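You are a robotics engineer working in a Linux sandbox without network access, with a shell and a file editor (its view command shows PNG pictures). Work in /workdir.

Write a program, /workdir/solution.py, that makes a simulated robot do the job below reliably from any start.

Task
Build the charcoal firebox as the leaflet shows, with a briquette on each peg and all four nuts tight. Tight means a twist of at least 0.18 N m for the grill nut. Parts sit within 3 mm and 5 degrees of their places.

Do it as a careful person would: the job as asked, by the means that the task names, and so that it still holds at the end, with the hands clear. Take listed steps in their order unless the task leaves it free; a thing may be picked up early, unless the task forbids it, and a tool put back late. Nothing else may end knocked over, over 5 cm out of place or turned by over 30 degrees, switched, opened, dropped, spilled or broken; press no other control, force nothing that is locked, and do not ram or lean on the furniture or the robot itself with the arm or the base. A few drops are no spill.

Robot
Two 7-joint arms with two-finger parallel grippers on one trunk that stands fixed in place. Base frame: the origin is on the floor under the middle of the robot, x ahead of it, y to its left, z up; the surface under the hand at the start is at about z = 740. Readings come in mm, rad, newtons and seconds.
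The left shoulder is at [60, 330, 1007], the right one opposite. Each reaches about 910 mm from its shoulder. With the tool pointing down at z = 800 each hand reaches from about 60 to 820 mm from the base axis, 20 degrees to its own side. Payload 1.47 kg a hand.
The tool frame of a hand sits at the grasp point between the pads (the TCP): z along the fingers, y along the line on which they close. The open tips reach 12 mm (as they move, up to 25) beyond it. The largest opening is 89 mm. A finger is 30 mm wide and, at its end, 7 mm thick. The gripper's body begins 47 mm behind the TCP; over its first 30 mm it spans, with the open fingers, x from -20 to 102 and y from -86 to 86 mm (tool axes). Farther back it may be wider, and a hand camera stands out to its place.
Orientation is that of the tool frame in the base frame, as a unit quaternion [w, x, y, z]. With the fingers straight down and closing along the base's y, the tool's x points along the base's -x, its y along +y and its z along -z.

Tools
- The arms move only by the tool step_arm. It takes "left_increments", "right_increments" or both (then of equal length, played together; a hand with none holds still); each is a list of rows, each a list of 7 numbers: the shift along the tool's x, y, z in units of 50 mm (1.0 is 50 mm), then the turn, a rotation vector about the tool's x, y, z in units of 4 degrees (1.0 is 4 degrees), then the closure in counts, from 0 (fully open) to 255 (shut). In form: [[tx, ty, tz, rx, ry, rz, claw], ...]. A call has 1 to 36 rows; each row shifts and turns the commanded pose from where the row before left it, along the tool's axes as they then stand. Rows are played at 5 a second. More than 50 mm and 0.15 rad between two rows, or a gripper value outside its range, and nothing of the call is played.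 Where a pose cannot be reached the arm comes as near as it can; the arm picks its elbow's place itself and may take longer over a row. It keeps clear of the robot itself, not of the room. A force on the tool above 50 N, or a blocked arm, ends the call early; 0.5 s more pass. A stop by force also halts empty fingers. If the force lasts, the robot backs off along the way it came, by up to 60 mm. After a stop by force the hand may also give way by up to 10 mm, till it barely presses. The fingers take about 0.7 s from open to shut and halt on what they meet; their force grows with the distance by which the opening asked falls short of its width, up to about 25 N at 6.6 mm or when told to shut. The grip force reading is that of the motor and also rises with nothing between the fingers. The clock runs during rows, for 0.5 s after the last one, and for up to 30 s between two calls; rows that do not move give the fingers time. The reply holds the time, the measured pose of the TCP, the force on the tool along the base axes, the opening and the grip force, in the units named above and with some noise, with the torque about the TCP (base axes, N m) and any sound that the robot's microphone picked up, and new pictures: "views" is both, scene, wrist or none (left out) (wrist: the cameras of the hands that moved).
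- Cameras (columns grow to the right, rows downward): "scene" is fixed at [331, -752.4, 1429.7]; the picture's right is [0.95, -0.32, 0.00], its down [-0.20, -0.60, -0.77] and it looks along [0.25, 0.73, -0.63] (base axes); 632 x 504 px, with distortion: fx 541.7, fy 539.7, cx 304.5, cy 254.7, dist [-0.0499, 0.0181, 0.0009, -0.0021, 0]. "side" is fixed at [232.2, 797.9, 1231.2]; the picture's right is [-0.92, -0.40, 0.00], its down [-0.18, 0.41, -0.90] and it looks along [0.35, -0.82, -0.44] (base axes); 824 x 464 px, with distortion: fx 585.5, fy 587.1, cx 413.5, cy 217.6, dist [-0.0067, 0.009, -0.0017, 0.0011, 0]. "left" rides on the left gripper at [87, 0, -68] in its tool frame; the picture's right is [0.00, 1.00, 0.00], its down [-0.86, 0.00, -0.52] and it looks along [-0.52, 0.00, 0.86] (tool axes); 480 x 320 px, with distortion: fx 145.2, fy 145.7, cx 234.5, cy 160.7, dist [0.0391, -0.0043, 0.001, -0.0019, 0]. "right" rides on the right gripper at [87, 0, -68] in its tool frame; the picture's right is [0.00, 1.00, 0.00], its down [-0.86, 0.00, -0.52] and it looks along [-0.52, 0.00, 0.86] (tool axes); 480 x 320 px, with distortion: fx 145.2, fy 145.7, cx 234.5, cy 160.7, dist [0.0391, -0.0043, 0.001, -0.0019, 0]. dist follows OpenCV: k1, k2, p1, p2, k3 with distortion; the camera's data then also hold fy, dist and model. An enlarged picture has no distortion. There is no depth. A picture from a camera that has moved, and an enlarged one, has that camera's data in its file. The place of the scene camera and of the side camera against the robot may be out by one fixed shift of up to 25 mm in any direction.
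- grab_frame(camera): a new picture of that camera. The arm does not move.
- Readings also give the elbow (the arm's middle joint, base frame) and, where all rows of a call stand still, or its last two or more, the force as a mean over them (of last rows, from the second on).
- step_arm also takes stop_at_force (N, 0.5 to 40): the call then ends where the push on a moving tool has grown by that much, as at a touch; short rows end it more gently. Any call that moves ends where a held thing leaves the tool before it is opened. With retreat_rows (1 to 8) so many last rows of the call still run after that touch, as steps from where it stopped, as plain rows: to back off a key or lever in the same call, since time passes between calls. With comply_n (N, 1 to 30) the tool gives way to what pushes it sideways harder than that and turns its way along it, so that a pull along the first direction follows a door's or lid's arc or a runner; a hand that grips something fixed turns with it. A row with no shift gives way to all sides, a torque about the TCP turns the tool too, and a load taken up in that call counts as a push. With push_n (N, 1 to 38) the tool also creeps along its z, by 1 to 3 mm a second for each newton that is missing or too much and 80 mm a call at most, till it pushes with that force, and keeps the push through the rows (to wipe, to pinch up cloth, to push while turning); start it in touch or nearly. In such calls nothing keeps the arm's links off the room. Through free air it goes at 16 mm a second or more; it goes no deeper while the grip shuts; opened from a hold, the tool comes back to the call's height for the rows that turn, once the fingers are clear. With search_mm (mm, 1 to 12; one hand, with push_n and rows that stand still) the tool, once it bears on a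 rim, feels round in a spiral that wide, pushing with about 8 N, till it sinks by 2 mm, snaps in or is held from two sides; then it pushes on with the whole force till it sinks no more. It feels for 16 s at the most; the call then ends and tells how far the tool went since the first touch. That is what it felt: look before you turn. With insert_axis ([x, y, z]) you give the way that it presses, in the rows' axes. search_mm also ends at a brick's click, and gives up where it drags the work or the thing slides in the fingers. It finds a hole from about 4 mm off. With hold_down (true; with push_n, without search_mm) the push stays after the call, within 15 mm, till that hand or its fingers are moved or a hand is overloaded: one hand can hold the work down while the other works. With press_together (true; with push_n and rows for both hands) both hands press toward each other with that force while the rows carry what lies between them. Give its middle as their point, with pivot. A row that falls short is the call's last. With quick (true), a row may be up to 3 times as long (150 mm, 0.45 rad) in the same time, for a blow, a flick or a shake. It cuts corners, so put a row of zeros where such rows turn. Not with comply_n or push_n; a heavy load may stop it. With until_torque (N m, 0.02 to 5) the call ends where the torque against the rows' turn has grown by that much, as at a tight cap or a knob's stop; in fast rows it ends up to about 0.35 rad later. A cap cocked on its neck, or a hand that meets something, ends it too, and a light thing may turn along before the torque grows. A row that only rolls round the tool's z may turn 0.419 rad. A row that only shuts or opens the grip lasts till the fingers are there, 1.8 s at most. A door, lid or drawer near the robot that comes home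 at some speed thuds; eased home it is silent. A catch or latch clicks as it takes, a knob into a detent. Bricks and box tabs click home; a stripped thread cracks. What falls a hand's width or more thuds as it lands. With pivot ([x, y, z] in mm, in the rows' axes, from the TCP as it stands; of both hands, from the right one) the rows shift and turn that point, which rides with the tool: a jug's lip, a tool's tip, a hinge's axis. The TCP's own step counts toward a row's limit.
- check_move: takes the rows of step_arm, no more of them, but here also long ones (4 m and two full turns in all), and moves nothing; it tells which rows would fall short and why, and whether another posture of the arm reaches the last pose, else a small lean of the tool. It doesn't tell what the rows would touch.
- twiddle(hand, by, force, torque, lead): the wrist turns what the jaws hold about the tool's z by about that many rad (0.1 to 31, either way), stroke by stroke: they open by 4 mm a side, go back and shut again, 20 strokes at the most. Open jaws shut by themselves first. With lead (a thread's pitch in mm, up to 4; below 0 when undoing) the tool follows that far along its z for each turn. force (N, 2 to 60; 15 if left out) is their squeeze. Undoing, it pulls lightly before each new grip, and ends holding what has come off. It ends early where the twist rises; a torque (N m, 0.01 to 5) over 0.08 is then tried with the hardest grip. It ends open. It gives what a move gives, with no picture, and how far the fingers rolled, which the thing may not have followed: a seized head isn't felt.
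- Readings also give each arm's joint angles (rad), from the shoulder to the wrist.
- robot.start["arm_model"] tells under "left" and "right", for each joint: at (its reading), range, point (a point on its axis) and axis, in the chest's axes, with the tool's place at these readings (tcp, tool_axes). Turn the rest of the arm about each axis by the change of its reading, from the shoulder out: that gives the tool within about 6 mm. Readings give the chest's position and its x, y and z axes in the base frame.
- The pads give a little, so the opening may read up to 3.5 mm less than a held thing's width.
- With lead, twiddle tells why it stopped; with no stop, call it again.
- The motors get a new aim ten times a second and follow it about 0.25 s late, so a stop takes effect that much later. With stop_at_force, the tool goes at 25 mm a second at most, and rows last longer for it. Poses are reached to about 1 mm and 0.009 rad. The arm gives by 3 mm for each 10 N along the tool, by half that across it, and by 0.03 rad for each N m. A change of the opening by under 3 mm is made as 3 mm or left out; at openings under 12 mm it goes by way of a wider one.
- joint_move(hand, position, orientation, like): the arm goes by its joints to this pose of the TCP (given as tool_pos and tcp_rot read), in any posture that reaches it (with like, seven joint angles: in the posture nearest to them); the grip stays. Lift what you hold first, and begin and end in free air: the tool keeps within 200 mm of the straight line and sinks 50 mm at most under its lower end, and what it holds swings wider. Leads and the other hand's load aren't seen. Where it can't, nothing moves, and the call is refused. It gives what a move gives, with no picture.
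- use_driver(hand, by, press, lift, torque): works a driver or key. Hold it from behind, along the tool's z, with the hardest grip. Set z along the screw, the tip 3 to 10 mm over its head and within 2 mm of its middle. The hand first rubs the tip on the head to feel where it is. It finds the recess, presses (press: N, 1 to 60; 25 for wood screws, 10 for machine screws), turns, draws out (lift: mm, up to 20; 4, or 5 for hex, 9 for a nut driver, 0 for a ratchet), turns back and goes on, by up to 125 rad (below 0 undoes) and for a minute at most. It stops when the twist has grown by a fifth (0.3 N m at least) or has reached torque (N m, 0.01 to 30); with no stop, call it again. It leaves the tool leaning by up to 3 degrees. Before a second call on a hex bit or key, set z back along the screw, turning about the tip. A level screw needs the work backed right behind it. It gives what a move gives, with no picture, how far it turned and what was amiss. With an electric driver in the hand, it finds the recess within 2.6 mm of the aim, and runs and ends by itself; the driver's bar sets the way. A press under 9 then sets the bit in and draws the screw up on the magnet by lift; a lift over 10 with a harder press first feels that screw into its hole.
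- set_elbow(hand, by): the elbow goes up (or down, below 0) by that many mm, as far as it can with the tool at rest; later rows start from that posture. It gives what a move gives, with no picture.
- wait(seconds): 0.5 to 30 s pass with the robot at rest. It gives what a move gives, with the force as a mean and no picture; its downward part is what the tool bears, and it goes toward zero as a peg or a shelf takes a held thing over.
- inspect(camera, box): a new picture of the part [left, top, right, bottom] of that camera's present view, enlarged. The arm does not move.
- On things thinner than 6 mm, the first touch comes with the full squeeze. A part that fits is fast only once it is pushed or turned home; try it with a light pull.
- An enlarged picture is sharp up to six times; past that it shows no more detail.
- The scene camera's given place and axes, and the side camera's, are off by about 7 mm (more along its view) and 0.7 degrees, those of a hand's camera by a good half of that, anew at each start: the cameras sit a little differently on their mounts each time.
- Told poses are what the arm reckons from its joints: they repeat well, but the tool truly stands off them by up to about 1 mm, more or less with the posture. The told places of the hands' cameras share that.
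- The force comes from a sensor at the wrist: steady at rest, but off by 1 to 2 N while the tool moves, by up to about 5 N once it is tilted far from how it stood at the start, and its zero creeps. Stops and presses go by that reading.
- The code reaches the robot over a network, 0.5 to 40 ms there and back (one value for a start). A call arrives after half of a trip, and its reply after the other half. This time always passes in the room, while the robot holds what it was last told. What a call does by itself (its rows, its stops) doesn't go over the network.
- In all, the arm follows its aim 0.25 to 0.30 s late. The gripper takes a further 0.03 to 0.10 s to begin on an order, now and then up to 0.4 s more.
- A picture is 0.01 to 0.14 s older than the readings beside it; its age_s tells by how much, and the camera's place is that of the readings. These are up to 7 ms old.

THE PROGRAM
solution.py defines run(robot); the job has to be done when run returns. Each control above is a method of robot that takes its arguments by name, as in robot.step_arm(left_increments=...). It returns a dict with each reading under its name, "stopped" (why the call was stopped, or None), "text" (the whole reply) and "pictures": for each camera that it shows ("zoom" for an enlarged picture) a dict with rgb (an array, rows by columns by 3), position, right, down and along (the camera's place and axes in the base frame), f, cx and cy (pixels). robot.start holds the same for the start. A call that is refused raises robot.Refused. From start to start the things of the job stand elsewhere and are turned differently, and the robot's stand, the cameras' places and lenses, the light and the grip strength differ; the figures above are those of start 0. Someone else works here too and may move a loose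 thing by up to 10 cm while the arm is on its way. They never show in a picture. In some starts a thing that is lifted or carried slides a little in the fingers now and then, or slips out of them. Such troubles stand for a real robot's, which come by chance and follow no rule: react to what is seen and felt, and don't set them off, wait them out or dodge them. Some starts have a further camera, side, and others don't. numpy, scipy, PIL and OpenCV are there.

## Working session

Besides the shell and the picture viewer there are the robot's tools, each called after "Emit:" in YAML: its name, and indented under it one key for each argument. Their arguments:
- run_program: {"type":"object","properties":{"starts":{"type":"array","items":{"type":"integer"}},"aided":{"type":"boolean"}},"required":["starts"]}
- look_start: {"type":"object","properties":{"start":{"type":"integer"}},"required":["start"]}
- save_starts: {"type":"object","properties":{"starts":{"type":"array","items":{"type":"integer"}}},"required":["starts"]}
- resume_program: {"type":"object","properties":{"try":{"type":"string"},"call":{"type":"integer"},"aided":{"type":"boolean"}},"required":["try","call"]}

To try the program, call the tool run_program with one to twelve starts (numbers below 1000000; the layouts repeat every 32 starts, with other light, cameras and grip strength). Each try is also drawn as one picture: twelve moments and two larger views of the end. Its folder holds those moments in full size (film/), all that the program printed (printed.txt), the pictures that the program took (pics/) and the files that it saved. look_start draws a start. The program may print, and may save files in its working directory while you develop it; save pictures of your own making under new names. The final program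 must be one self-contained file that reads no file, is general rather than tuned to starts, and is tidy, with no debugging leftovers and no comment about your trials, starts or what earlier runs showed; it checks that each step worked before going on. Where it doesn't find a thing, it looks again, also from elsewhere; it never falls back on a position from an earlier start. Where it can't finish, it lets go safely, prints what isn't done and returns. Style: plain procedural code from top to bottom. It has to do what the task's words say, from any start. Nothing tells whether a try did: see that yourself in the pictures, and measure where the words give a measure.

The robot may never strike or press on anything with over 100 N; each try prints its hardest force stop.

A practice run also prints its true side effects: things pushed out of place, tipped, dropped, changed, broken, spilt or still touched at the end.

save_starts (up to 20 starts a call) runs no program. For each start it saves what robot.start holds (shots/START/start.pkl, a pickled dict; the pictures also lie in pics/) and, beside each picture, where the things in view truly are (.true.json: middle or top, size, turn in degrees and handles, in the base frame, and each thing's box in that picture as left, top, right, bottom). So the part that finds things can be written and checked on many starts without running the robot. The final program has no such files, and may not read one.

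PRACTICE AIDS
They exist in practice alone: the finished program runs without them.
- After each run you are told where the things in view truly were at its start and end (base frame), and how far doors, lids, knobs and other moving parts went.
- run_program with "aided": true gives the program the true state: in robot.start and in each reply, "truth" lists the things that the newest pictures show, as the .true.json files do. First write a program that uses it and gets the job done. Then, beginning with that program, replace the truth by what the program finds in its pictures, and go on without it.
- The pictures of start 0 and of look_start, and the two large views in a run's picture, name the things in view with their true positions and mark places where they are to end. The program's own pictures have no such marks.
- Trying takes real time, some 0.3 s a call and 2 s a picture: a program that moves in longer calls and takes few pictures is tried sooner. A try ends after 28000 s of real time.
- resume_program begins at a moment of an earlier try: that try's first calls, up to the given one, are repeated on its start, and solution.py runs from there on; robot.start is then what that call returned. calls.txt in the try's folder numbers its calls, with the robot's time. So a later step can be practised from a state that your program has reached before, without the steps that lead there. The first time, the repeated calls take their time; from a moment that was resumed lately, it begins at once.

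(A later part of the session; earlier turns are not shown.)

```bash
cd /workdir; cat src/00_head.py src/10_geometry.py src/20_shapes.py src/30_parts.py
```

```text
"""Builds the charcoal firebox in the leaflet's order. Lengths are in mm, angles in degrees.

Every part is found by fitting a model of its edges to pictures of the hand cameras, is measured
again in the fingers just before it goes in, and is looked at once more after it is let go.
"""
import itertools
import math

import cv2
import numpy as np
from scipy.linalg import block_diag
from scipy.spatial.transform import Rotation

# ---------------------------------------------------------------- geometry

UP = np.array([0.0, 0.0, 1.0])


def vec(*v):
    return np.array(v, float)


def unit(v):
    return v / np.linalg.norm(v, axis=-1, keepdims=True)


def turn(rotvec):
    return Rotation.from_rotvec(rotvec).as_matrix()


def rotvec(R):
    return Rotation.from_matrix(R).as_rotvec()


def rot_x(deg):
    return turn(vec(math.radians(deg), 0, 0))


def rot_y(deg):
    return turn(vec(0, math.radians(deg), 0))


def rot_z(deg):
    return turn(vec(0, 0, math.radians(deg)))


def frame(p=(0, 0, 0), R=None):
    """A pose as a 4 x 4 matrix."""
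    T = np.eye(4)
    T[:3, 3] = p
    if R is not None:
        T[:3, :3] = R
    return T


def inverse(T):
    return frame(-T[:3, :3].T @ T[:3, 3], T[:3, :3].T)


def apply(T, points):
    return np.asarray(points, float) @ T[:3, :3].T + T[:3, 3]


def shifted(T, by):
    return frame(T[:3, 3] + by, T[:3, :3])


def heading(v):
    return math.degrees(math.atan2(v[1], v[0]))


def wrap(deg, period=360.0):
    return (deg + period / 2) % period - period / 2


def angle_between(a, b):
    return math.degrees(math.atan2(np.linalg.norm(np.cross(a, b)), a @ b))


def swing(a, b):
    """The shortest rotation vector that takes direction a to direction b."""
    axis = np.cross(a, b)
    size = np.linalg.norm(axis)
    return axis / size * math.atan2(size, a @ b) if size > 1e-9 else np.zeros(3)


def gap(A, B):
    """The distance (mm) and the angle (degrees) between two poses."""
    return (np.linalg.norm(A[:3, 3] - B[:3, 3]),
            math.degrees(np.linalg.norm(rotvec(A[:3, :3].T @ B[:3, :3]))))


# ---------------------------------------------------------------- shapes
# A shape is a list of edges (ends, the normals of the two faces that meet there, and whether it
# shows only as an outline) and a list of convex solids (planes and corners) that hide edges.

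def rect(x0, x1, y0, y1):
    return vec([x0, y0], [x1, y0], [x1, y1], [x0, y1])


def square(half, x=0.0, y=0.0):
    return rect(x - half, x + half, y - half, y + half)


def polygon(radius, sides=16, x=0.0, y=0.0, phase=0.0):
    a = np.radians(phase + np.arange(sides) * 360 / sides)
    return np.c_[x + radius * np.cos(a), y + radius * np.sin(a)]


def loop(outline, z, normal=UP):
    """A closed line on a flat face, such as the mouth of a hole."""
    points = np.c_[outline, np.full(len(outline), z)]
    return [(a, b, normal, normal, False) for a, b in zip(points, np.roll(points, -1, 0))], []


def stroke(a, b, normal):
    """A straight line on a flat face."""
    return [(vec(*a), vec(*b), vec(*normal), vec(*normal), False)], []


def prism(outline, z0, z1, edges="tsb", solid=True):
    """An upright convex prism; edges names those to look for: top, sides, bottom."""
    n = len(outline)
    low, high = np.c_[outline, np.full(n, z0)], np.c_[outline, np.full(n, z1)]
    out = unit(np.cross(np.roll(low, -1, 0) - low, UP))
    lines = []
    for i in range(n):
        if "t" in edges:
            lines.append((high[i], high[(i + 1) % n], UP, out[i], False))
        if "b" in edges:
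            lines.append((low[i], low[(i + 1) % n], -UP, out[i], False))
        if "s" in edges:
            lines.append((low[i], high[i], out[i - 1], out[i], n > 8))
    planes = np.r_[np.c_[out, -np.sum(out * low, 1)], [[0, 0, 1, -z1], [0, 0, -1, z0]]]
    return lines, [(planes, np.r_[low, high])] if solid else []


def placed(shape, T):
    R = T[:3, :3]
    lines = [(apply(T, a), apply(T, b), R @ m, R @ n, smooth) for a, b, m, n, smooth in shape[0]]
    return lines, placed_solids(shape[1], T)


def placed_solids(solids, T):
    back = inverse(T)
    return [(planes @ back, apply(T, corners)) for planes, corners in solids]


def plate(outline, y0, y1, edges="tsb"):
    """A prism whose outline lies in the x-z plane."""
    return placed(prism(outline, -y1, -y0, edges), frame(R=rot_x(90)))


def joined(*shapes):
    return [e for s in shapes for e in s[0]], [b for s in shapes for b in s[1]]


def fourfold(*shapes):
    return joined(*[placed(joined(*shapes), frame(R=rot_z(a))) for a in (0, 90, 180, 270)])


def twofold(*shapes):
    return joined(*shapes, placed(joined(*shapes), frame(R=rot_z(180))))


def edge_points(lines, spacing):
    """One row for each point along the edges: place, direction, both normals, outline only."""
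    rows = []
    for a, b, m, n, smooth in lines:
        count = max(1, round(np.linalg.norm(b - a) / spacing))
        rows += [np.r_[a + (b - a) * (i + 0.5) / count, unit(b - a), m, n, smooth] for i in range(count)]
    return np.array(rows).reshape(-1, 13)


def stacked(solids):
    """All planes of the solids in one array, and where those of each solid begin."""
    return (np.concatenate([planes for planes, _ in solids]),
            np.cumsum([0] + [len(planes) for planes, _ in solids[:-1]]))


def corners_of(solids):
    return np.concatenate([corners for _, corners in solids])


def cloud_of(solids, spacing):
    """Points along all edges of the solids."""
    points = []
    for _, corners in solids:
        low, high = np.split(corners, 2)
        for a, b in zip(np.r_[low, high, low], np.r_[np.roll(low, 1, 0), np.roll(high, 1, 0), high]):
            points.append(np.linspace(a, b, math.ceil(np.linalg.norm(b - a) / spacing), endpoint=False))
    return np.concatenate(points)


def distances(points, solids):
    """How far each point lies outside the nearest solid (below 0: inside)."""
    planes, starts = stacked(solids)
    return np.maximum.reduceat(points @ planes[:, :3].T + planes[:, 3], starts, 1).min(1)


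def hidden(points, eye, solids):
    """Which points lie behind one of the solids, seen from the eye."""
    if not solids or not len(points):
        return np.zeros(len(points), bool)
    planes, starts = stacked(solids)
    start = points @ planes[:, :3].T + planes[:, 3] + 0.15
    slope = planes[:, :3] @ eye + planes[:, 3] + 0.15 - start
    cross = -start / np.where(np.abs(slope) < 1e-9, 1e-9, slope)
    enter = np.maximum.reduceat(np.where(slope < -1e-9, cross, 0), starts, 1).clip(0)
    leave = np.minimum.reduceat(np.where(slope < -1e-9, 1, cross), starts, 1).clip(None, 1)
    return (enter < leave).any(1)


# ---------------------------------------------------------------- the parts
# Each part's own frame has z up as it is built in, its origin under its middle, its front to -y.

TABLE = 740.0
HALF_TURN = [frame(R=rot_z(a)) for a in (0, 180)]
QUARTER_TURNS = [frame(R=rot_z(a)) for a in (0, 90, 180, 270)]
SIXTH_TURNS = [frame(R=rot_z(a)) @ over for over in (frame(), frame((0, 0, 40), rot_y(180)))
               for a in range(0, 360, 60)]
ANY_TURN = [frame(R=rot_z(a)) for a in range(0, 360, 15)]


def kind(*shapes, colour=None, alike=(frame(),), spacing=2.0):
    lines, solids = joined(*shapes)
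    corners = corners_of(solids)
    middle = (corners.min(0) + corners.max(0)) / 2
    return {"edges": edge_points(lines, spacing), "solids": solids, "corners": corners, "middle": middle,
            "cloud": cloud_of(solids, 2 * spacing),
            "radius": np.linalg.norm(corners - middle, axis=1).max(), "colour": colour, "alike": alike}


def chamfered(half, height, cut):
    return vec([cut - half, 0], [half - cut, 0], [half, cut], [half, height], [-half, height], [-half, cut])


def round_bar(y):
    return placed(prism(polygon(2.6, 12), -57, 57, "s"), frame((0, y, 2.5), rot_y(90)))


def vent(x, z):
    return placed(joined(loop(polygon(4.2, 12, x, z), 1), loop(polygon(4.2, 12, x, z), -1, -UP)),
                  frame(R=rot_x(90)))


def rail(side):
    return joined(prism(rect(*sorted((27.8 * side, 36 * side)), -6, -4), 2, 48, "ts"),
                  prism(rect(*sorted((32.7 * side, 36 * side)), -4, -1), 2, 48, "t"))


SHEET = plate(chamfered(55.5, 88, 1.5), -1, 1)
POST_SLOTS = (-55, 7, 69, 131)
PANEL_SLOTS = (-10.5, 37.5, 85.5, 133.5)
SLIDE_SLOT = -58.5
PEG_ROWS = [(SLIDE_SLOT, 27)] + [(y, 50.5) for y in PANEL_SLOTS]
KINDS = {
    "hearth": kind(prism(square(75), 17.5, 26), prism(square(75), 0, 17.5, ""),
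                   loop(square(49.6), 26), loop(square(49.6), 30), loop(square(47.3), 30),
                   fourfold(prism(rect(47.3, 49.6, -49.6, 49.6), 26, 30, ""), loop(square(7, 60, 60), 26)),
                   colour="dark", alike=QUARTER_TURNS, spacing=3.0),
    "ash pan": kind(prism(square(45), 0, 16, solid=False), loop(square(43), 16), loop(square(43), 2),
                    prism(square(45), 0, 2, ""), fourfold(prism(rect(43, 45, -45, 45), 0, 16, "")),
                    colour="light", alike=QUARTER_TURNS, spacing=3.0),
    "grate": kind(prism(square(45), 7, 11), loop(polygon(4.8, 12), 11),
                  fourfold(prism(polygon(4, 10, 25, 25), 11, 37, "s"), prism(square(3, 39, 39), 0, 7, ""),
                           loop(polygon(3.8, 10, 16, 0), 11), loop(polygon(3.8, 10, 30, 0), 11)),
                  colour="dark", alike=QUARTER_TURNS, spacing=2.5),
    "briquette": kind(prism(polygon(19, 6, phase=90), 0, 40), loop(polygon(5.7, 6, phase=90), 40),
                      loop(polygon(5.7, 6, phase=90), 0, -UP), colour="dark", alike=SIXTH_TURNS),
    "post": kind(prism(square(9), 14, 104, "sb"), prism(square(5), 0, 14, "sb"),
                 prism(polygon(3, 10), 104, 120, "s"), loop(polygon(2, 8), 120),
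                 fourfold(loop(rect(3.35, 9, 3.35, 9), 104), stroke((9, 1.5, 14), (9, 1.5, 100), (1, 0, 0)),
                          stroke((9, -1.5, 14), (9, -1.5, 100), (1, 0, 0))),
                 colour="steel", alike=QUARTER_TURNS, spacing=2.5),
    "side panel": kind(SHEET, colour="light", alike=HALF_TURN, spacing=2.5),
    "front panel": kind(SHEET, rail(-1), rail(1), prism(rect(-36, 36, -6, -1), 2, 6),
                        *[vent(x, z) for x in (-18, -6, 6, 18) for z in (18, 30)], colour="red", spacing=2.5),
    "slide": kind(plate(chamfered(32, 50, 2), -1, 1), prism(rect(-7, 7, -17, -1), 36, 50), colour="yellow"),
    "grill": kind(fourfold(prism(polygon(11.2, 16, 60, 60), 0, 4.4, "tb"), loop(polygon(5, 12, 60, 60), 4.4),
                           prism(rect(57.1, 62.9, -49, 49), 0, 4.4, "tb")),
                  *[round_bar(y) for y in (-38, -19, 0, 19, 38)], colour="light", alike=HALF_TURN, spacing=4.0),
    "nut": kind(prism(polygon(12.8, 16), 4, 12), prism(polygon(8.2, 12), 0, 4, "sb"), loop(polygon(3.6, 10), 12),
                loop(polygon(4.2, 10), 0, -UP), colour="steel", alike=ANY_TURN, spacing=1.7),
    "rack": kind(prism(rect(-135, 135, -150, 150), 0, 8, "t"),
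                 *[prism(square(14, 105, y), 8, 24, "t") for y in POST_SLOTS],
                 *[prism(rect(-45 + x - 3.5, -45 + x + 3.5, y + side - 3.7, y + side + 3.7), 8, 23.5, "t")
                   for y, half in PEG_ROWS for x in (-half, half) for side in (-5.2, 5.2)], spacing=4.0),
    "board": kind(prism(rect(-145, 145, -150, 150), 0, 8, "t"),
                  *[prism(rect(x - 5, x + 5, -20, 140), 8, 20, "t") for x in (-88, -22)], spacing=4.0),
}

CORNERS = [(60, 60), (-60, 60), (60, -60), (-60, -60)]
STEPS = ([("ash pan", frame((0, 0, 26))), ("grate", frame((0, 0, 35)))]
         + [("briquette", frame((x * 25 / 60, y * 25 / 60, 46))) for x, y in CORNERS]
         + [("post", frame((x, y, 12))) for x, y in CORNERS]
         + [("side panel", frame(R=rot_z(a)) @ frame((0, -60, 26))) for a in (180, 90, 270)]
         + [("front panel", frame((0, -60, 26))), ("slide", frame((0, -62.5, 32))), ("grill", frame((0, 0, 116)))]
         + [("nut", frame((x, y, 120.4))) for x, y in CORNERS])

THINGS = []    # all that is known to stand on the table


def thing(name, pose):
    return {"name": name, "pose": pose, **KINDS[name]}


def centre(part):
    return apply(part["pose"], part["middle"])


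def solids_of(parts):
    return [solid for part in parts for solid in placed_solids(part["solids"], part["pose"])]


def without(parts, *left_out):
    return [part for part in parts if not any(part is other for other in left_out)]


def nearest_alike(part, pose, T):
    """Of the poses in which the part looks as it does at pose, the one nearest to T."""
    return min((pose @ S for S in part["alike"]), key=lambda P: gap(P, T)[1])
```

```bash
cd /workdir; cat src/40_arms.py src/45_paths.py
```

```text
# ---------------------------------------------------------------- arms

HANDS = ("left", "right")
OTHER = {"left": "right", "right": "left"}
DOWN = np.diag([-1.0, 1.0, -1.0])
WRIST_BACK, WRIST_OFFSET, ARM_LENGTH = 247.0, 76.0, 648.8
FULL_OPENING = 88.8

PALM = joined(plate(vec([-39, -160], [39, -160], [25, -47], [-25, -47]), -52, 52, ""),
              prism(rect(-58, -30, -16, 16), -121, -81, ""), prism(polygon(50, 8), -300, -160, ""),
              plate(vec([30, -126], [42, -126], [113, -86], [100, -64], [72, -77]), -16, 16, ""))

LINK = {}      # the robot and its shoulders
READING = {}   # the newest readings
CLAW = {}      # the closure last asked of each hand
HELD = {}      # the part in each hand; its "grip" is its pose in the tool's frame


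class Trouble(Exception):
    """A step did not go as it should."""


class Lost(Trouble):
    """A part is not where it was taken to be."""


def command(name, **arguments):
    reply = getattr(LINK["robot"], name)(**arguments)
    READING.update({key: value for key, value in reply.items() if key != "pictures"})
    for hand, part in HELD.items():
        part["pose"] = tool(hand) @ part["grip"]
    return reply


def tool(hand):
    w, x, y, z = READING[hand + "_tcp_rot"]
    return frame(READING[hand + "_tool_pos"], Rotation.from_quat([x, y, z, w]).as_matrix())


def opening(hand):
    return READING[hand + "_gripper_width"]


def force(hand):
    return vec(*READING[hand + "_wrist_force"])


def downward(yaw):
    """The tool pointing down; at yaw 0 its camera is on the robot's side."""
    return rot_z(yaw) @ DOWN


def tip_reach(width):
    """How far the fingertips stand beyond the TCP at this opening."""
    return math.sqrt(55 ** 2 - (width / 2 - 9) ** 2) - 30


def gripper(width):
    """The hand at this opening as solids in the tool's frame, the four of the fingers first."""
    half, tip = width / 2, tip_reach(width)
    knuckle = 50 + 0.8 * half
    pad = plate(vec([-16, tip - 38], [16, tip - 38], [16, tip - 2], [14, tip], [-14, tip], [-16, tip - 2]),
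                half, half + 7, "")
    link = vec([half, tip - 38], [0.6 * half, -55], [0.6 * half, -82], [knuckle, -82],
               [knuckle, tip - 56 - 0.4 * half], [half + 16, tip - 39])
    return joined(twofold(pad, prism(rect(-9, 9, half + 1, half + 13), tip - 45, tip - 10, "")),
                  twofold(placed(plate(link, -15, 15, ""), frame(R=rot_z(90)))), PALM)[1]


def screen(width):
    """What of the hand may hide things in a picture, with a little to spare."""
    return [(planes - (0, 0, 0, 0.6), corners) for planes, corners in gripper(width)[:-1]]


def wrist(hand, T):
    return T[:3, 3] - WRIST_BACK * T[:3, 2] - LINK[hand]


def spare_reach(hand, T):
    """How much farther the arm could stretch at this pose."""
    w = wrist(hand, T)
    along = w @ T[:3, 2]
    return ARM_LENGTH - math.hypot(along, math.sqrt(max(w @ w - along ** 2, 0)) - WRIST_OFFSET)


def within_reach(hand, T, spare=4.0):
    """The pose, drawn toward the shoulder as far as the arm needs."""
    for _ in range(4):
        short = spare - spare_reach(hand, T)
        if short > 0:
            T = shifted(T, -short * unit(wrist(hand, T) * [1, 1, 0]))
    return T


def lean_and_roll(hand, T):
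    """The tool's lean from the vertical, and the last joint's angle counted from its stop."""
    lean = swing(-UP, T[:3, 2])
    yaw = heading((turn(-lean) @ T[:3, :3] @ DOWN)[:, 0])
    return lean, (yaw - heading(wrist(hand, T))) % 360


def can_reach(hand, T, spare=6.0):
    return spare_reach(hand, T) >= spare and 25 < lean_and_roll(hand, T)[1] < 335


def line(hand, A, B, step=45.0):
    """Poses along a straight line, turning the way that keeps the last joint off its stop."""
    (lean_a, roll_a), (lean_b, roll_b) = lean_and_roll(hand, A), lean_and_roll(hand, B)
    if gap(tool(hand), A)[1] < 5:
        joint = 180 + math.degrees(READING[hand + "_joint angles"][6]) * (1 if hand == "left" else -1)
        roll_a = joint + wrap(roll_a - joint)
    yaw_a, yaw_b = roll_a + heading(wrist(hand, A)), roll_b + heading(wrist(hand, B))
    if gap(A, B)[1] < 15:
        yaw_b = yaw_a + wrap(yaw_b - yaw_a)
    angle = math.hypot(yaw_b - yaw_a, math.degrees(np.linalg.norm(lean_b - lean_a)))
    count = max(1, math.ceil(gap(A, B)[0] / step), math.ceil(angle / 7.8))
    return [within_reach(hand, frame(A[:3, 3] + s * (B[:3, 3] - A[:3, 3]),
                                     turn(lean_a + s * (lean_b - lean_a))
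                                     @ downward(yaw_a + s * (yaw_b - yaw_a))), 2.0)
            for s in np.arange(1, count + 1) / count]


def rows_along(start, poses, claw):
    rows = []
    for T in poses:
        distance, angle = gap(start, T)
        parts = max(1, math.ceil(distance / 49), math.ceil(angle / 8.5))
        shift, twist = (T[:3, 3] - start[:3, 3]) / parts, rotvec(start[:3, :3].T @ T[:3, :3]) / parts
        for k in range(parts):
            R = start[:3, :3] @ turn(k * twist)
            rows.append([*map(float, R.T @ shift / 50), *map(float, np.degrees(twist) / 4), claw])
        start = T
    return rows


def still(hand, count=1):
    return [[0.0] * 6 + [CLAW[hand]] for _ in range(count)]


def play(paths, **options):
    """Takes one hand or both through lists of poses; returns why that was stopped, or None."""
    rows = {hand: rows_along(tool(hand), poses, CLAW[hand]) for hand, poses in paths.items()}
    length = max(len(r) for r in rows.values())
    rows = {hand: r + still(hand, length - len(r)) for hand, r in rows.items()}
    for first in range(0, length, 36):
        reply = command("step_arm", **{h + "_increments": r[first:first + 36] for h, r in rows.items()},
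                        **options)
        if reply["stopped"]:
            return reply["stopped"]
    return None


# ---------------------------------------------------------------- free paths

AMPLE = 30.0


def surroundings(parts):
    """The parts, made ready for clearance()."""
    return [(centre(part), part["radius"], apply(part["pose"], part["cloud"]), solids_of([part])) for part in parts]


def clearance(T, moving, around):
    """The least gap between the solids that ride with pose T and the table or the things around."""
    corners, back = apply(T, corners_of(moving)), inverse(T)
    low, high = corners.min(0) - AMPLE, corners.max(0) + AMPLE
    least = min(AMPLE, corners[:, 2].min() - TABLE)
    for middle, radius, cloud, solids in around:
        if np.linalg.norm(middle - middle.clip(low, high)) < radius:
            cloud = cloud[((cloud > low) & (cloud < high)).all(1)]
            least = min(least, distances(corners, solids).min(), distances(apply(back, cloud), moving).min(initial=AMPLE))
    return least


def hand_as_thing(T, width, spare=0.0):
    solids = [(planes - (0, 0, 0, spare), corners) for planes, corners in gripper(width)]
    return {"name": "hand", "pose": T, **kind(([], solids), spacing=8.0)}


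def obstacles(hand):
    """All that this hand has to keep clear of on its way, the other arm last."""
    other = OTHER[hand]
    begin = LINK[other] + wrist(other, tool(other))
    along = READING[other + "_elbow"] - begin
    forearm = {"name": "hand", "pose": frame(begin, turn(swing(UP, along))),
               **kind(prism(polygon(80, 8), -60, np.linalg.norm(along), ""), spacing=12.0)}
    return without(THINGS, HELD.get(hand)) + [hand_as_thing(tool(other), opening(other), 15.0), forearm]


def riding(hand):
    """The hand and what it holds, as solids in the tool's frame."""
    load = placed_solids(HELD[hand]["solids"], HELD[hand]["grip"]) if hand in HELD else []
    return gripper(opening(hand)) + load


def route(hand, goal):
    """Poses from here to the goal that touch nothing, straight or over the top; None if there are none."""
    start, moving, around = tool(hand), riding(hand), surroundings(obstacles(hand))
    if clearance(goal, moving, around[-2:]) < min(20.0, clearance(goal, moving, [])):
        return None
    needed = min(15.0, clearance(start, moving, around) - 1, clearance(goal, moving, around) - 1)
    for height in (0, 830, 870, 910, 950, 990, 1030, 1080):
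        ends = [within_reach(hand, shifted(T, UP * max(0, height - T[2, 3]))) for T in (start, goal)]
        legs = [leg for leg in zip([start] + ends, ends + [goal]) if max(gap(*leg)) > 0.01]
        wanted = [needed if i in (0, len(legs) - 1) and height else max(needed, 12.0) for i in range(len(legs))]
        if all(clearance(T, moving, around) >= least for leg, least in zip(legs, wanted)
               for T in line(hand, *leg, 20.0)):
            return [T for leg in legs for T in line(hand, *leg)] + [goal]
    return None


def parking(hand):
    side = 1 if hand == "left" else -1
    return frame((330, 400 * side, 1010), downward(180 - 20 * side))


def travel(goals):
    """Takes one hand or both to their goals through free air."""
    paths = {hand: route(hand, goal) for hand, goal in goals.items()}
    if None in paths.values():
        for hand in set(HANDS) - set(goals):
            play({hand: route(hand, parking(hand)) or [tool(hand)]})
        paths = {hand: route(hand, goal) for hand, goal in goals.items()}
    if None in paths.values():
        raise Trouble("a hand has no free way")
    stopped = play(paths)
    if stopped:
        raise Trouble(f"a hand was stopped on its way: {stopped}")
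    for hand, goal in goals.items():
        if max(gap(tool(hand), goal)) > 3:
            say("off goal", hand, fmt(goal @ frame(R=DOWN)), fmt(tool(hand) @ frame(R=DOWN)), READING[hand + "_joint angles"], [l for l in READING["text"].split("\n") if "reach" in l])
            play({hand: line(hand, tool(hand), goal, 20.0) + [goal]})
        if max(gap(tool(hand), goal)) > 6:
            raise Trouble(f"the {hand} hand fell short of its goal")


def direction(azimuth, slant):
    return rot_z(azimuth) @ rot_y(slant) @ UP


def viewpoint(hand, target, wanted, distance, facing=None, avoid=(), seen_through=()):
    """A free pose from which the hand's camera sees the target from near the wanted direction."""
    sight = rot_y(-16) @ UP
    facing = tool(hand) if facing is None else facing
    moving, around = riding(hand), surroundings(obstacles(hand) + list(avoid))
    blockers = solids_of([p for p in without(THINGS, *seen_through) if np.linalg.norm(centre(p) - target) > p["radius"]])
    blockers += placed_solids(gripper(opening(OTHER[hand])), tool(OTHER[hand]))
    ways = [wanted] + [direction(a, s) for s in (15, 30, 45, 58) for a in range(0, 360, 20)]
    choices = []
    for way, yaw, farther in itertools.product(ways, range(0, 360, 30), (1, 1.3)):
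        R = turn(swing(downward(yaw) @ sight, -way)) @ downward(yaw)
        T = frame(target + way * distance * farther - R @ CAMERA[:3, 3], R)
        lean = angle_between(R[:, 2], -UP)
        if lean < 50:
            choices.append((angle_between(way, wanted) + 0.15 * gap(T, facing)[1] + 0.2 * lean + 30 * farther, T))
    for _, T in sorted(choices, key=lambda choice: choice[0]):
        if can_reach(hand, T, 15) and np.hypot(*wrist(hand, T)[:2]) > 200 \
                and not hidden(target[None], apply(T, CAMERA[:3, 3]), blockers)[0] \
                and clearance(T, moving, around) >= 25 and route(hand, T):
            return T
    raise Trouble(f"the {hand} hand finds no place to look from")
```

```bash
cd /workdir; cat src/50_vision.py src/55_finding.py
```

```text
# ---------------------------------------------------------------- pictures

CAMERA = frame((87, 0, -68), np.array([[0, -0.8572, -0.515], [1, 0, 0], [0, -0.515, 0.8572]]))
MOUNT = {hand: frame() for hand in HANDS}   # how each camera truly sits, against its told place


def photo(hand, box):
    picture = dict(command("inspect", camera=hand, box=[int(round(b)) for b in box])["pictures"]["zoom"])
    axes = Rotation.from_matrix(np.c_[picture["right"], picture["down"], picture["along"]]).as_matrix()
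    picture.update(hand=hand, told=frame(picture["position"], axes), shift=np.zeros(3),
                   hands=[s for h in HANDS for s in placed_solids(screen(opening(h)), tool(h))])
    return developed(picture)


def developed(picture):
    picture["soft"] = cv2.GaussianBlur(np.sqrt(picture["rgb"].astype(np.float32) / 255), (0, 0), 0.8)
    picture["maps"] = {}
    return picture


def photo_of(hand, points, margin=12.0):
    """An enlarged picture that just holds these points."""
    lens = LINK["lenses"][hand]
    seen = apply(inverse(tool(hand) @ CAMERA @ MOUNT[hand]), points)
    depth = seen[:, 2:].clip(20)
    slopes, pad = seen[:, :2] / depth, margin / depth
    size = vec(480, 320)
    low = ((slopes - pad).min(0) * lens["f"] + (lens["cx"], lens["cy"])).clip(0, size)
    high = ((slopes + pad).max(0) * lens["f"] + (lens["cx"], lens["cy"])).clip(0, size)
    half = size / 2 * np.clip(((high - low) / size).max(), 1 / 6, 1)
    middle = ((low + high) / 2).clip(half, size - half)
    return photo(hand, [*(middle - half), *(middle + half)])


def camera(picture):
    return shifted(picture["told"] @ MOUNT[picture["hand"]], picture["shift"])


def pixels(picture, seen):
    """Where points, given in the camera's frame, show in the picture."""
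    return seen[..., :2] / seen[..., 2:].clip(1) * picture["f"] + (picture["cx"], picture["cy"])


def project(picture, points):
    return pixels(picture, apply(inverse(camera(picture)), points))


def inside(picture, uv, border=3):
    height, width = picture["rgb"].shape[:2]
    return (uv[..., 0] > border) & (uv[..., 0] < width - 1 - border) & \
           (uv[..., 1] > border) & (uv[..., 1] < height - 1 - border)


def in_the_way(eye, part, others):
    """Those of the others that may hide some of the part."""
    ray = centre(part) - eye
    near = []
    for other in others:
        share = np.clip((centre(other) - eye) @ ray / (ray @ ray), 0, 1)
        if np.linalg.norm(eye + share * ray - centre(other)) < other["radius"] + share * part["radius"]:
            near.append(other)
    return near


def visible_edges(part, picture, blockers, every=1):
    """The points of the part's edges that the picture shows, and the edges' directions there."""
    T, edges, eye = part["pose"], part["edges"], camera(picture)[:3, 3]
    own_eye = apply(inverse(T), eye)
    rays = unit(own_eye - edges[:, :3])
    facing = np.sum(edges[:, 6:9] * rays, 1) > 0, np.sum(edges[:, 9:12] * rays, 1) > 0
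    shown = np.where(edges[:, 12] > 0, facing[0] ^ facing[1], facing[0] | facing[1])
    edges = edges[shown & (np.abs(np.sum(edges[:, 3:6] * rays, 1)) < 0.985)][::every]
    edges = edges[inside(picture, project(picture, apply(T, edges[:, :3])))]
    edges = edges[~hidden(edges[:, :3], own_eye, part["solids"])]
    points = apply(T, edges[:, :3])
    return edges[~hidden(points + 2.5 * unit(eye - points), eye, blockers)]


def blockers_of(part, picture, parts=()):
    others = in_the_way(camera(picture)[:3, 3], part, without(THINGS, part, *parts) + without(parts, part))
    return picture["hands"] + solids_of(others)


def outline(part, picture, edges):
    """Edge points in the camera's frame, their pixels, and the pixel directions across the edges."""
    T = inverse(camera(picture)) @ part["pose"]
    seen = apply(T, edges[:, :3])
    uv = pixels(picture, seen)
    along = unit(pixels(picture, apply(T, edges[:, :3] + 0.1 * edges[:, 3:6])) - uv)
    return seen, uv, along[:, ::-1] * (-1, 1)


def grain(picture, seen):
    """By how much a close view widens the search for edges."""
    return max(1.0, picture["f"] / seen[:, 2].mean() / 2.5)


def nearest_edges(picture, uv, across, reach):
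    """How far (pixels) the likeliest edge lies from each point, and how much it counts."""
    steps = np.linspace(-2.5 * reach, 2.5 * reach, max(15, int(5 * reach) | 1))
    contrast = 0
    for aside, sign in itertools.product((-2, 0, 2), (-1, 1)):
        at = (uv + aside * across[:, ::-1] * (1, -1))[:, None] + (steps[:, None] + 0.7 * sign) * across[:, None]
        contrast += sign / 3 * cv2.remap(picture["soft"], at.astype(np.float32), None, cv2.INTER_LINEAR,
                                         borderMode=cv2.BORDER_REPLICATE)
    size = np.linalg.norm(contrast, axis=2)
    before, here, after = size[:, :-2], size[:, 1:-1], size[:, 2:]
    worth = (here >= before) * (here > after) * (here > 0.008) * here / (here + 0.03) \
        * np.exp(-0.5 * (steps[1:-1] / reach) ** 2)
    best = np.arange(len(uv)), worth.argmax(1)
    fine = 0.5 * (before - after)[best] / np.minimum((before - 2 * here + after)[best], -1e-9)
    return steps[1:-1][best[1]] + fine.clip(-1, 1) * (steps[1] - steps[0]), worth[best]


def doubt(shift, twist, axes=np.eye(3)):
    """The weight of a guessed pose that may be out by so many mm and degrees along these axes."""
    weight = np.zeros((6, 6))
    weight[:3, :3] = axes @ np.diag(np.broadcast_to(shift, 3) ** -2.0) @ axes.T
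    weight[3:, 3:] = axes @ np.diag(np.radians(np.broadcast_to(twist, 3)) ** -2.0) @ axes.T
    return weight


def fit(parts, doubts, pictures, reaches=(4, 2.5, 1.5, 1, 1), loose=0.5, mounts=False):
    """Moves the parts till their edges lie on those in the pictures.

    Each camera may stand off its told place by about loose mm; with mounts, the way that the
    cameras sit on the hands is fitted too.
    """
    first_shift, first_mount = 6 * len(parts), 6 * len(parts) + 3 * len(pictures)
    prior = block_diag(*doubts, *[np.eye(3) / s ** 2 for s in np.broadcast_to(loose, len(pictures))],
                       *[doubt(8, 0.8) if mounts else doubt(1e-4, 1e-4)] * 2)
    moved = np.zeros(len(prior))
    for picture in pictures:
        picture["shift"] = np.zeros(3)
    for reach in reaches:
        slopes, misses, worths = [np.zeros((0, len(prior)))], [np.zeros(0)], [np.zeros(0)]
        for (i, part), (k, picture) in itertools.product(enumerate(parts), enumerate(pictures)):
            edges = visible_edges(part, picture, blockers_of(part, picture, parts))
            if len(edges) < 6:
                continue
            seen, uv, across = outline(part, picture, edges)
            scale = grain(picture, seen)
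            miss, worth = nearest_edges(picture, uv, across, reach * scale)
            pull = np.c_[across, -np.sum(across * seen[:, :2], 1) / seen[:, 2]] * picture["f"] / seen[:, 2:]
            push = pull @ camera(picture)[:3, :3].T
            mount = first_mount + 6 * HANDS.index(picture["hand"])
            slope = np.zeros((len(edges), len(prior)))
            slope[:, 6 * i:6 * i + 6] = np.c_[push, np.cross(apply(part["pose"], edges[:, :3]) - centre(part), push)]
            slope[:, first_shift + 3 * k:first_shift + 3 * k + 3] = -push
            slope[:, mount:mount + 6] = -np.c_[pull, np.cross(seen, pull)]
            slopes.append(slope / scale)
            misses.append(miss / scale)
            worths.append(worth)
        slope, miss, worth = np.concatenate(slopes), np.concatenate(misses), np.concatenate(worths)
        step = np.zeros(len(prior))
        for _ in range(6):
            left = miss - slope @ step
            weight = worth / (1 + (2 * left / reach) ** 2) / reach
            step += np.linalg.solve(slope.T @ (slope * weight[:, None]) + prior,
                                    slope.T @ (weight * left) - prior @ (moved + step))
        moved += step
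        for i, part in enumerate(parts):
            R, pivot = turn(step[6 * i + 3:6 * i + 6]), centre(part)
            part["pose"] = frame(pivot + step[6 * i:6 * i + 3] - R @ pivot, R) @ part["pose"]
        for k, picture in enumerate(pictures):
            picture["shift"] = moved[first_shift + 3 * k:first_shift + 3 * k + 3].copy()
        for hand, change in zip(HANDS, step[first_mount:].reshape(2, 6)):
            MOUNT[hand] = MOUNT[hand] @ frame(change[:3], turn(change[3:]))


def support(part, pictures, parts=()):
    """How well the pictures bear out the part's pose, from 0 to 1."""
    worths = [np.zeros(10)]
    for picture in pictures:
        edges = visible_edges(part, picture, blockers_of(part, picture, parts))
        if len(edges):
            seen, uv, across = outline(part, picture, edges)
            worths.append(nearest_edges(picture, uv, across, grain(picture, seen))[1])
    return np.concatenate(worths).mean()


def edge_map(picture, slack):
    """For eight directions, how strong an edge runs within slack pixels of each pixel."""
    if slack not in picture["maps"]:
        du, dv = (cv2.Sobel(picture["soft"], -1, *order, scale=0.18) for order in ((1, 0), (0, 1)))
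        whole = np.sum(du * du + dv * dv, 2) + 1e-9
        layers = []
        for a in np.arange(8) * np.pi / 8:
            share = np.sum((du * math.cos(a) + dv * math.sin(a)) ** 2, 2) / whole
            layer = (np.sqrt(whole) / (np.sqrt(whole) + 0.04) * share ** 4).astype(np.float32)
            layer = cv2.dilate(layer, cv2.getStructuringElement(cv2.MORPH_ELLIPSE, (2 * slack + 1,) * 2))
            layers.append(cv2.GaussianBlur(layer, (0, 0), 0.5 * slack + 0.3))
        picture["maps"][slack] = np.array(layers)
    return picture["maps"][slack]


def best_poses(part, poses, shifts, pictures, step, keep=3, most=90):
    """Tries each pose with each shift against the pictures' edges; returns the best ones."""
    blockers = [blockers_of(part, picture) for picture in pictures]
    found = []
    for pose in poses:
        trial = dict(part, pose=pose)
        total, count = np.zeros(len(shifts)), np.full(len(shifts), 15.0)
        for picture, in_front in zip(pictures, blockers):
            edges = visible_edges(trial, picture, in_front, 1 + len(part["edges"]) // (2 * most))
            if len(edges) < 4:
                continue
            seen, _, across = outline(trial, picture, edges)
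            layer = np.round(np.arctan2(across[:, 1], across[:, 0]) * 8 / np.pi).astype(int) % 8
            maps = edge_map(picture, int(np.clip(round(0.5 * step * picture["f"] / seen[:, 2].mean()), 1, 8)))
            uv = pixels(picture, seen + (shifts @ camera(picture)[:3, :3])[:, None])
            shown = inside(picture, uv)
            at = np.round(uv * shown[..., None]).astype(int)
            total += np.sum(maps[layer, at[..., 1], at[..., 0]] * shown, 1)
            count += shown.sum(1)
        best = np.argmax(total / count)
        found.append((total[best] / count[best], shifted(pose, shifts[best])))
    return [pose for _, pose in sorted(found, key=lambda pair: -pair[0])[:keep]]


def grid(step, *halves, axes=np.eye(3)):
    """Shifts on a grid that reaches so far to either side along each axis."""
    ranges = [np.arange(-(half // step), half // step + 1) * step for half in halves]
    return np.stack(np.meshgrid(*ranges), -1).reshape(-1, 3) @ axes.T


def refine(part, weight, poses, pictures, loose=0.5, reaches=(2.5, 1.5, 1, 1)):
    """Fits the part from its pose and from these others, and keeps the fit that is borne out best."""
    trials = []
    for rank, pose in enumerate([part["pose"]] + poses):
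        part["pose"] = pose
        fit([part], [weight], pictures, reaches, loose)
        trials.append((support(part, pictures), rank, part["pose"]))
    part["support"], _, part["pose"] = max(trials, key=lambda trial: trial[0] + 0.04 * (trial[1] == 0))
    say("refine", part["name"], [(round(t[0], 2), round(gap(t[2], trials[0][2])[0], 1)) for t in trials])
    return part["support"]


# ---------------------------------------------------------------- finding things

FIELD = np.stack(np.meshgrid(np.arange(200.0, 1000, 4), np.arange(-640.0, 780, 4), indexing="ij"), -1)
ON_TABLE = np.ones(FIELD.shape[:2], bool)
ON_LEVEL = doubt((20, 20, 0.2), (0.05, 0.05, 5))
WOOD = {}      # the table's tints, as each hand's camera sees them


def tints(picture):
    """For each pixel: red against blue, red against green, and brightness, as logarithms."""
    red, green, blue = np.moveaxis(np.log(cv2.GaussianBlur(picture["rgb"].astype(np.float32), (0, 0), 1.0) + 4), 2, 0)
    return np.stack([red - blue, red - green, (red + green + blue) / 3], -1)


def colours(picture):
    """Which pixels have each of the parts' colours."""
    if "colours" not in picture:
        warm, red, bright = np.moveaxis(tints(picture) - WOOD[picture["hand"]], 2, 0)
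        wooden = (np.abs(warm) < 0.15) & (np.abs(red) < 0.1)
        bright = bright - np.median(bright[wooden] if wooden.any() else bright)
        grey = (warm < -0.26) & (red > -0.45)
        picture["colours"] = {"dark": grey & (bright < -0.25), "light": grey & (bright > -0.4), "wood": wooden,
                              "steel": (warm < -0.17) & (red > -0.45) & (bright > -0.6),
                              "red": red > 0.2, "yellow": (warm > 0.3) & (red < 0.12), "teal": red < -0.5}
    return picture["colours"]


def silhouette(picture, solids):
    mask = np.zeros(picture["rgb"].shape[:2], np.uint8)
    for _, corners in solids:
        seen = apply(inverse(camera(picture)), corners)
        if seen[:, 2].min() > 10:
            cv2.fillConvexPoly(mask, cv2.convexHull(np.round(pixels(picture, seen)).astype(np.int32)), 1)
    return mask


def votes(colour, height, pictures):
    """For each spot of the field, how many of the pictures show an unknown thing of this colour there."""
    points = np.concatenate([FIELD, np.full(FIELD.shape[:2] + (1,), height)], 2)
    shown, coloured = np.zeros(FIELD.shape[:2]), np.zeros(FIELD.shape[:2])
    for picture in pictures:
        known = silhouette(picture, picture["hands"] + solids_of([t for t in THINGS if t["colour"]]))
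        known = cv2.dilate(known, np.ones((5, 5)))
        uv = project(picture, points).astype(np.float32)
        weight = inside(picture, uv) * unit(camera(picture)[:3, 3] - points)[..., 2].clip(0) ** 6
        coloured += weight * cv2.remap((colours(picture)[colour] & (known == 0)).astype(np.float32), uv, None,
                                       cv2.INTER_LINEAR)
        shown += weight
    return coloured / (shown + 0.02) * ON_TABLE


def colour_share(part, pictures):
    """How much of the part's silhouette has the part's colour."""
    hits, count = 0, 1
    for picture in pictures:
        front = [t for t in in_the_way(camera(picture)[:3, 3], part, without(THINGS, part)) if t["colour"]]
        mask = silhouette(picture, solids_of([part])) > silhouette(picture, picture["hands"] + solids_of(front))
        hits, count = hits + colours(picture)[part["colour"]][mask].sum(), count + mask.sum()
    return hits / count


def ground(spot):
    """The height of the table or the board at this spot."""
    boards = solids_of(named("rack") + named("board"))
    return TABLE + 8 if boards and distances(vec([*spot[:2], TABLE + 4]), boards)[0] < 5 else TABLE


def resting(name, R, spot, level):
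    """The pose in which the part, turned by R, stands on this level with its middle over the spot."""
    model = KINDS[name]
    return frame((*(spot[:2] - (R @ model["middle"])[:2]), level - (model["corners"] @ R[2]).min()), R)


def spun(tilts, period, step):
    return [rot_z(a) @ R for R in tilts for a in np.arange(0, period, step)]


def leaning(turns, angle):
    return [L @ R for L in (rot_x(angle), rot_x(-angle), rot_y(angle), rot_y(-angle)) for R in turns]


# How each part may lie, how wide it shows from above, and how high its colour lies over the table.
LEVEL = [np.eye(3)]
LYING = {
    "hearth": (spun(LEVEL, 90, 3), 150, 26),
    "grate": (spun(LEVEL, 90, 5), 90, 18),
    "ash pan": (spun(LEVEL, 90, 5), 90, 14),
    "grill": (spun(LEVEL, 180, 3), 130, 22),
    "briquette": (spun(LEVEL, 60, 10) + leaning(spun(LEVEL, 60, 15), 17)
                  + spun([rot_y(90)], 180, 10), 34, 30),
    "nut": (LEVEL + leaning(LEVEL, 22) + spun([rot_x(90)], 360, 20) + [rot_x(180)], 22, 14),
    "slide": (spun([rot_x(65), rot_x(80), rot_x(93), rot_x(-90), rot_x(0)], 360, 8), 45, 16),
    "front panel": (spun(LEVEL + [rot_x(-90), rot_x(85)], 360, 5), 60, 35),
    "side panel": (spun(LEVEL, 180, 5) + spun([rot_x(90)], 180, 5), 80, 5),
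    "post": (spun([rot_x(90)], 360, 6), 24, 14),
}


def best_pictures(point, pictures, count=3):
    showing = [p for p in pictures if inside(p, project(p, point), 8)]
    return sorted(showing, key=lambda p: -unit(camera(p)[:3, 3] - point)[2])[:count]


def settle(name, poses, pictures):
    """Fits the part from each of these poses; returns the fit that the pictures bear out best."""
    parts = [thing(name, pose) for pose in poses]
    for part in parts:
        fit([part], [doubt((8, 8, 3), 10)], pictures, (4, 3, 2, 1.5, 1, 1))
        part["support"] = support(part, pictures)
    return max(parts, key=lambda part: part["support"])


def find_at(name, spot, pictures, span):
    """The best fit of such a part within span of the spot, however it lies."""
    level = TABLE + 19 if name == "grill" else TABLE if name == "hearth" else ground(spot)
    poses = [resting(name, R, spot, level) for R in LYING[name][0]]
    poses = best_poses(thing(name, poses[0]), poses, grid(3.0, span, span, 0), pictures[:2], 3.0, keep=6)
    return settle(name, poses, pictures)


def find(name, pictures, count=1, at_once=3):
    """Looks for so many more parts of this kind in the pictures; adds them to THINGS and returns them."""
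    _, width, height = LYING[name]
    found, doubtful, tried = [], [], np.zeros(FIELD.shape[:2], bool)
    for _ in range(count + 4):
        vote = votes(KINDS[name]["colour"], TABLE + height, pictures)
        vote = (cv2.GaussianBlur(vote, (0, 0), width / 14) - 0.8 * cv2.GaussianBlur(vote, (0, 0), width / 6)) * ~tried
        if len(found) == count or vote.max() < 0.06:
            break
        spot = FIELD[np.unravel_index(vote.argmax(), vote.shape)]
        tried |= np.linalg.norm(FIELD - spot, axis=2) < 0.6 * width
        views = best_pictures(vec(*spot, TABLE + height), pictures, at_once)
        if views:
            part = find_at(name, spot, views, 9 + 0.15 * width)
            part["share"] = colour_share(part, views)
            TRACE.append(part)
            if part["support"] > 0.52 and part["share"] > 0.5:
                found.append(part)
                THINGS.append(part)
            elif part["support"] > 0.4 and part["share"] > 0.2:
                doubtful.append(part)
    for part in sorted(doubtful, key=lambda part: -part["support"]):
        if len(found) < count and all(np.linalg.norm(centre(part) - centre(p)) > 0.8 * width for p in named(name)):
            found.append(part)
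            THINGS.append(part)
    return found


def patch(vote, size):
    """The spots of the field in those patches of the vote that have room for this size (mm by mm)."""
    labels = cv2.connectedComponents((vote > 0.5).astype(np.uint8))[1]
    cores = cv2.erode((labels > 0).astype(np.uint8), np.ones((size[0] // 4, size[1] // 4)), borderValue=0)
    return FIELD[np.isin(labels, labels[cores > 0])]


def find_table(pictures):
    for hand in HANDS:
        WOOD[hand] = np.median([np.median(tints(p), (0, 1)) for p in pictures if p["hand"] == hand], 0)
    wood = FIELD[cv2.medianBlur((votes("wood", TABLE, pictures) > 0.5).astype(np.uint8), 11) > 0]
    ON_TABLE[:] = ((FIELD > wood.min(0) + (-40, 8)) & (FIELD < wood.max(0) - (0, 8))).all(2)


def find_clutter(pictures):
    """Adds the leaflet and the cloth to THINGS, as things to keep clear of."""
    paper = patch(cv2.blur(votes("light", TABLE, pictures), (15, 1)) * (FIELD[..., 0] > 500), (12, 200))
    if len(paper):
        near = paper[:, 0].min()
        foot = paper[paper[:, 0] < near + 40, 1]
        wedge = plate(vec([near - 6, 0], [near + 250, 0], [near + 250, 260], [near + 200, 260]),
                      foot.min() - 10, foot.max() + 10, "")
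        THINGS.append({"name": "leaflet", "pose": frame(TABLE * UP), **kind(wedge, colour="light", spacing=8.0)})
    cloth = patch(votes("teal", TABLE + 25, pictures), (24, 24))
    if len(cloth):
        rim = cv2.approxPolyDP(cv2.convexHull(cloth.astype(np.float32)), 4, True)[:, 0]
        heap = [prism(rim.mean(0) + (rim - rim.mean(0)) * size, 0, top, "") for size, top in ((0.9, 25), (0.7, 75))]
        THINGS.append({"name": "cloth", "pose": frame(TABLE * UP), **kind(*heap, spacing=4.0)})


def find_near(name, poses, pictures, span, weight):
    """Fits a thing that has to stand near one of these poses; adds it to THINGS if it is there."""
    part = thing(name, poses[0])
    views = best_pictures(centre(part), pictures, 4)
    step = max(2.0, span / 14)
    part["pose"] = best_poses(part, poses, grid(step, span, span, 0), views, step, keep=1)[0]
    fit([part], [weight], views, (3, 2, 1.5, 1, 1) if span else (1.5, 1))
    part["support"] = support(part, views); part["share"] = 0
    TRACE.append(part)
    if part["support"] > 0.25:
        THINGS.append(part)
    return part


def facing_robot(part):
    """The part's pose set level on the table, with its front to the robot."""
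    yaw = wrap(heading(part["pose"][:, 0]) + 90, 90 if part["name"] == "hearth" else 180) - 90
    return frame((*part["pose"][:2, 3], TABLE), rot_z(yaw))


def named(name):
    return [part for part in THINGS if part["name"] == name]


def find_rack(pictures):
    """The rack, known by the red panel in it, and the panels and posts that stand in its slots."""
    red = cv2.GaussianBlur(votes("red", TABLE + 45, pictures), (0, 0), 6)
    guess = frame((*FIELD[np.unravel_index(red.argmax(), red.shape)], TABLE), rot_z(-90)) @ frame((45, 10, 0))
    guesses = [guess @ frame(R=rot_z(a)) for a in np.arange(-6, 6.1, 1.5)]
    rack = find_near("rack", guesses, pictures, 56.0, ON_LEVEL)["pose"]
    for name, y in zip(["front panel"] + ["side panel"] * 3, PANEL_SLOTS):
        find_near(name, [rack @ frame((-45, y, 8), rot_x(a)) for a in (0, -2, 2)], pictures, 0, doubt(0.5, 0.5))
    for y in POST_SLOTS:
        find_near("post", [rack @ frame((105, y, 10))], pictures, 0, doubt(0.5, 0.5))


def find_board(pictures):
    """The grill and the board that it lies on."""
    for grill in find("grill", pictures):
        guesses = [facing_robot(grill) @ frame((55, -60, 0), rot_z(a)) for a in range(-7, 8)]
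        find_near("board", guesses, pictures, 20.0, ON_LEVEL)


TRACE = []
```

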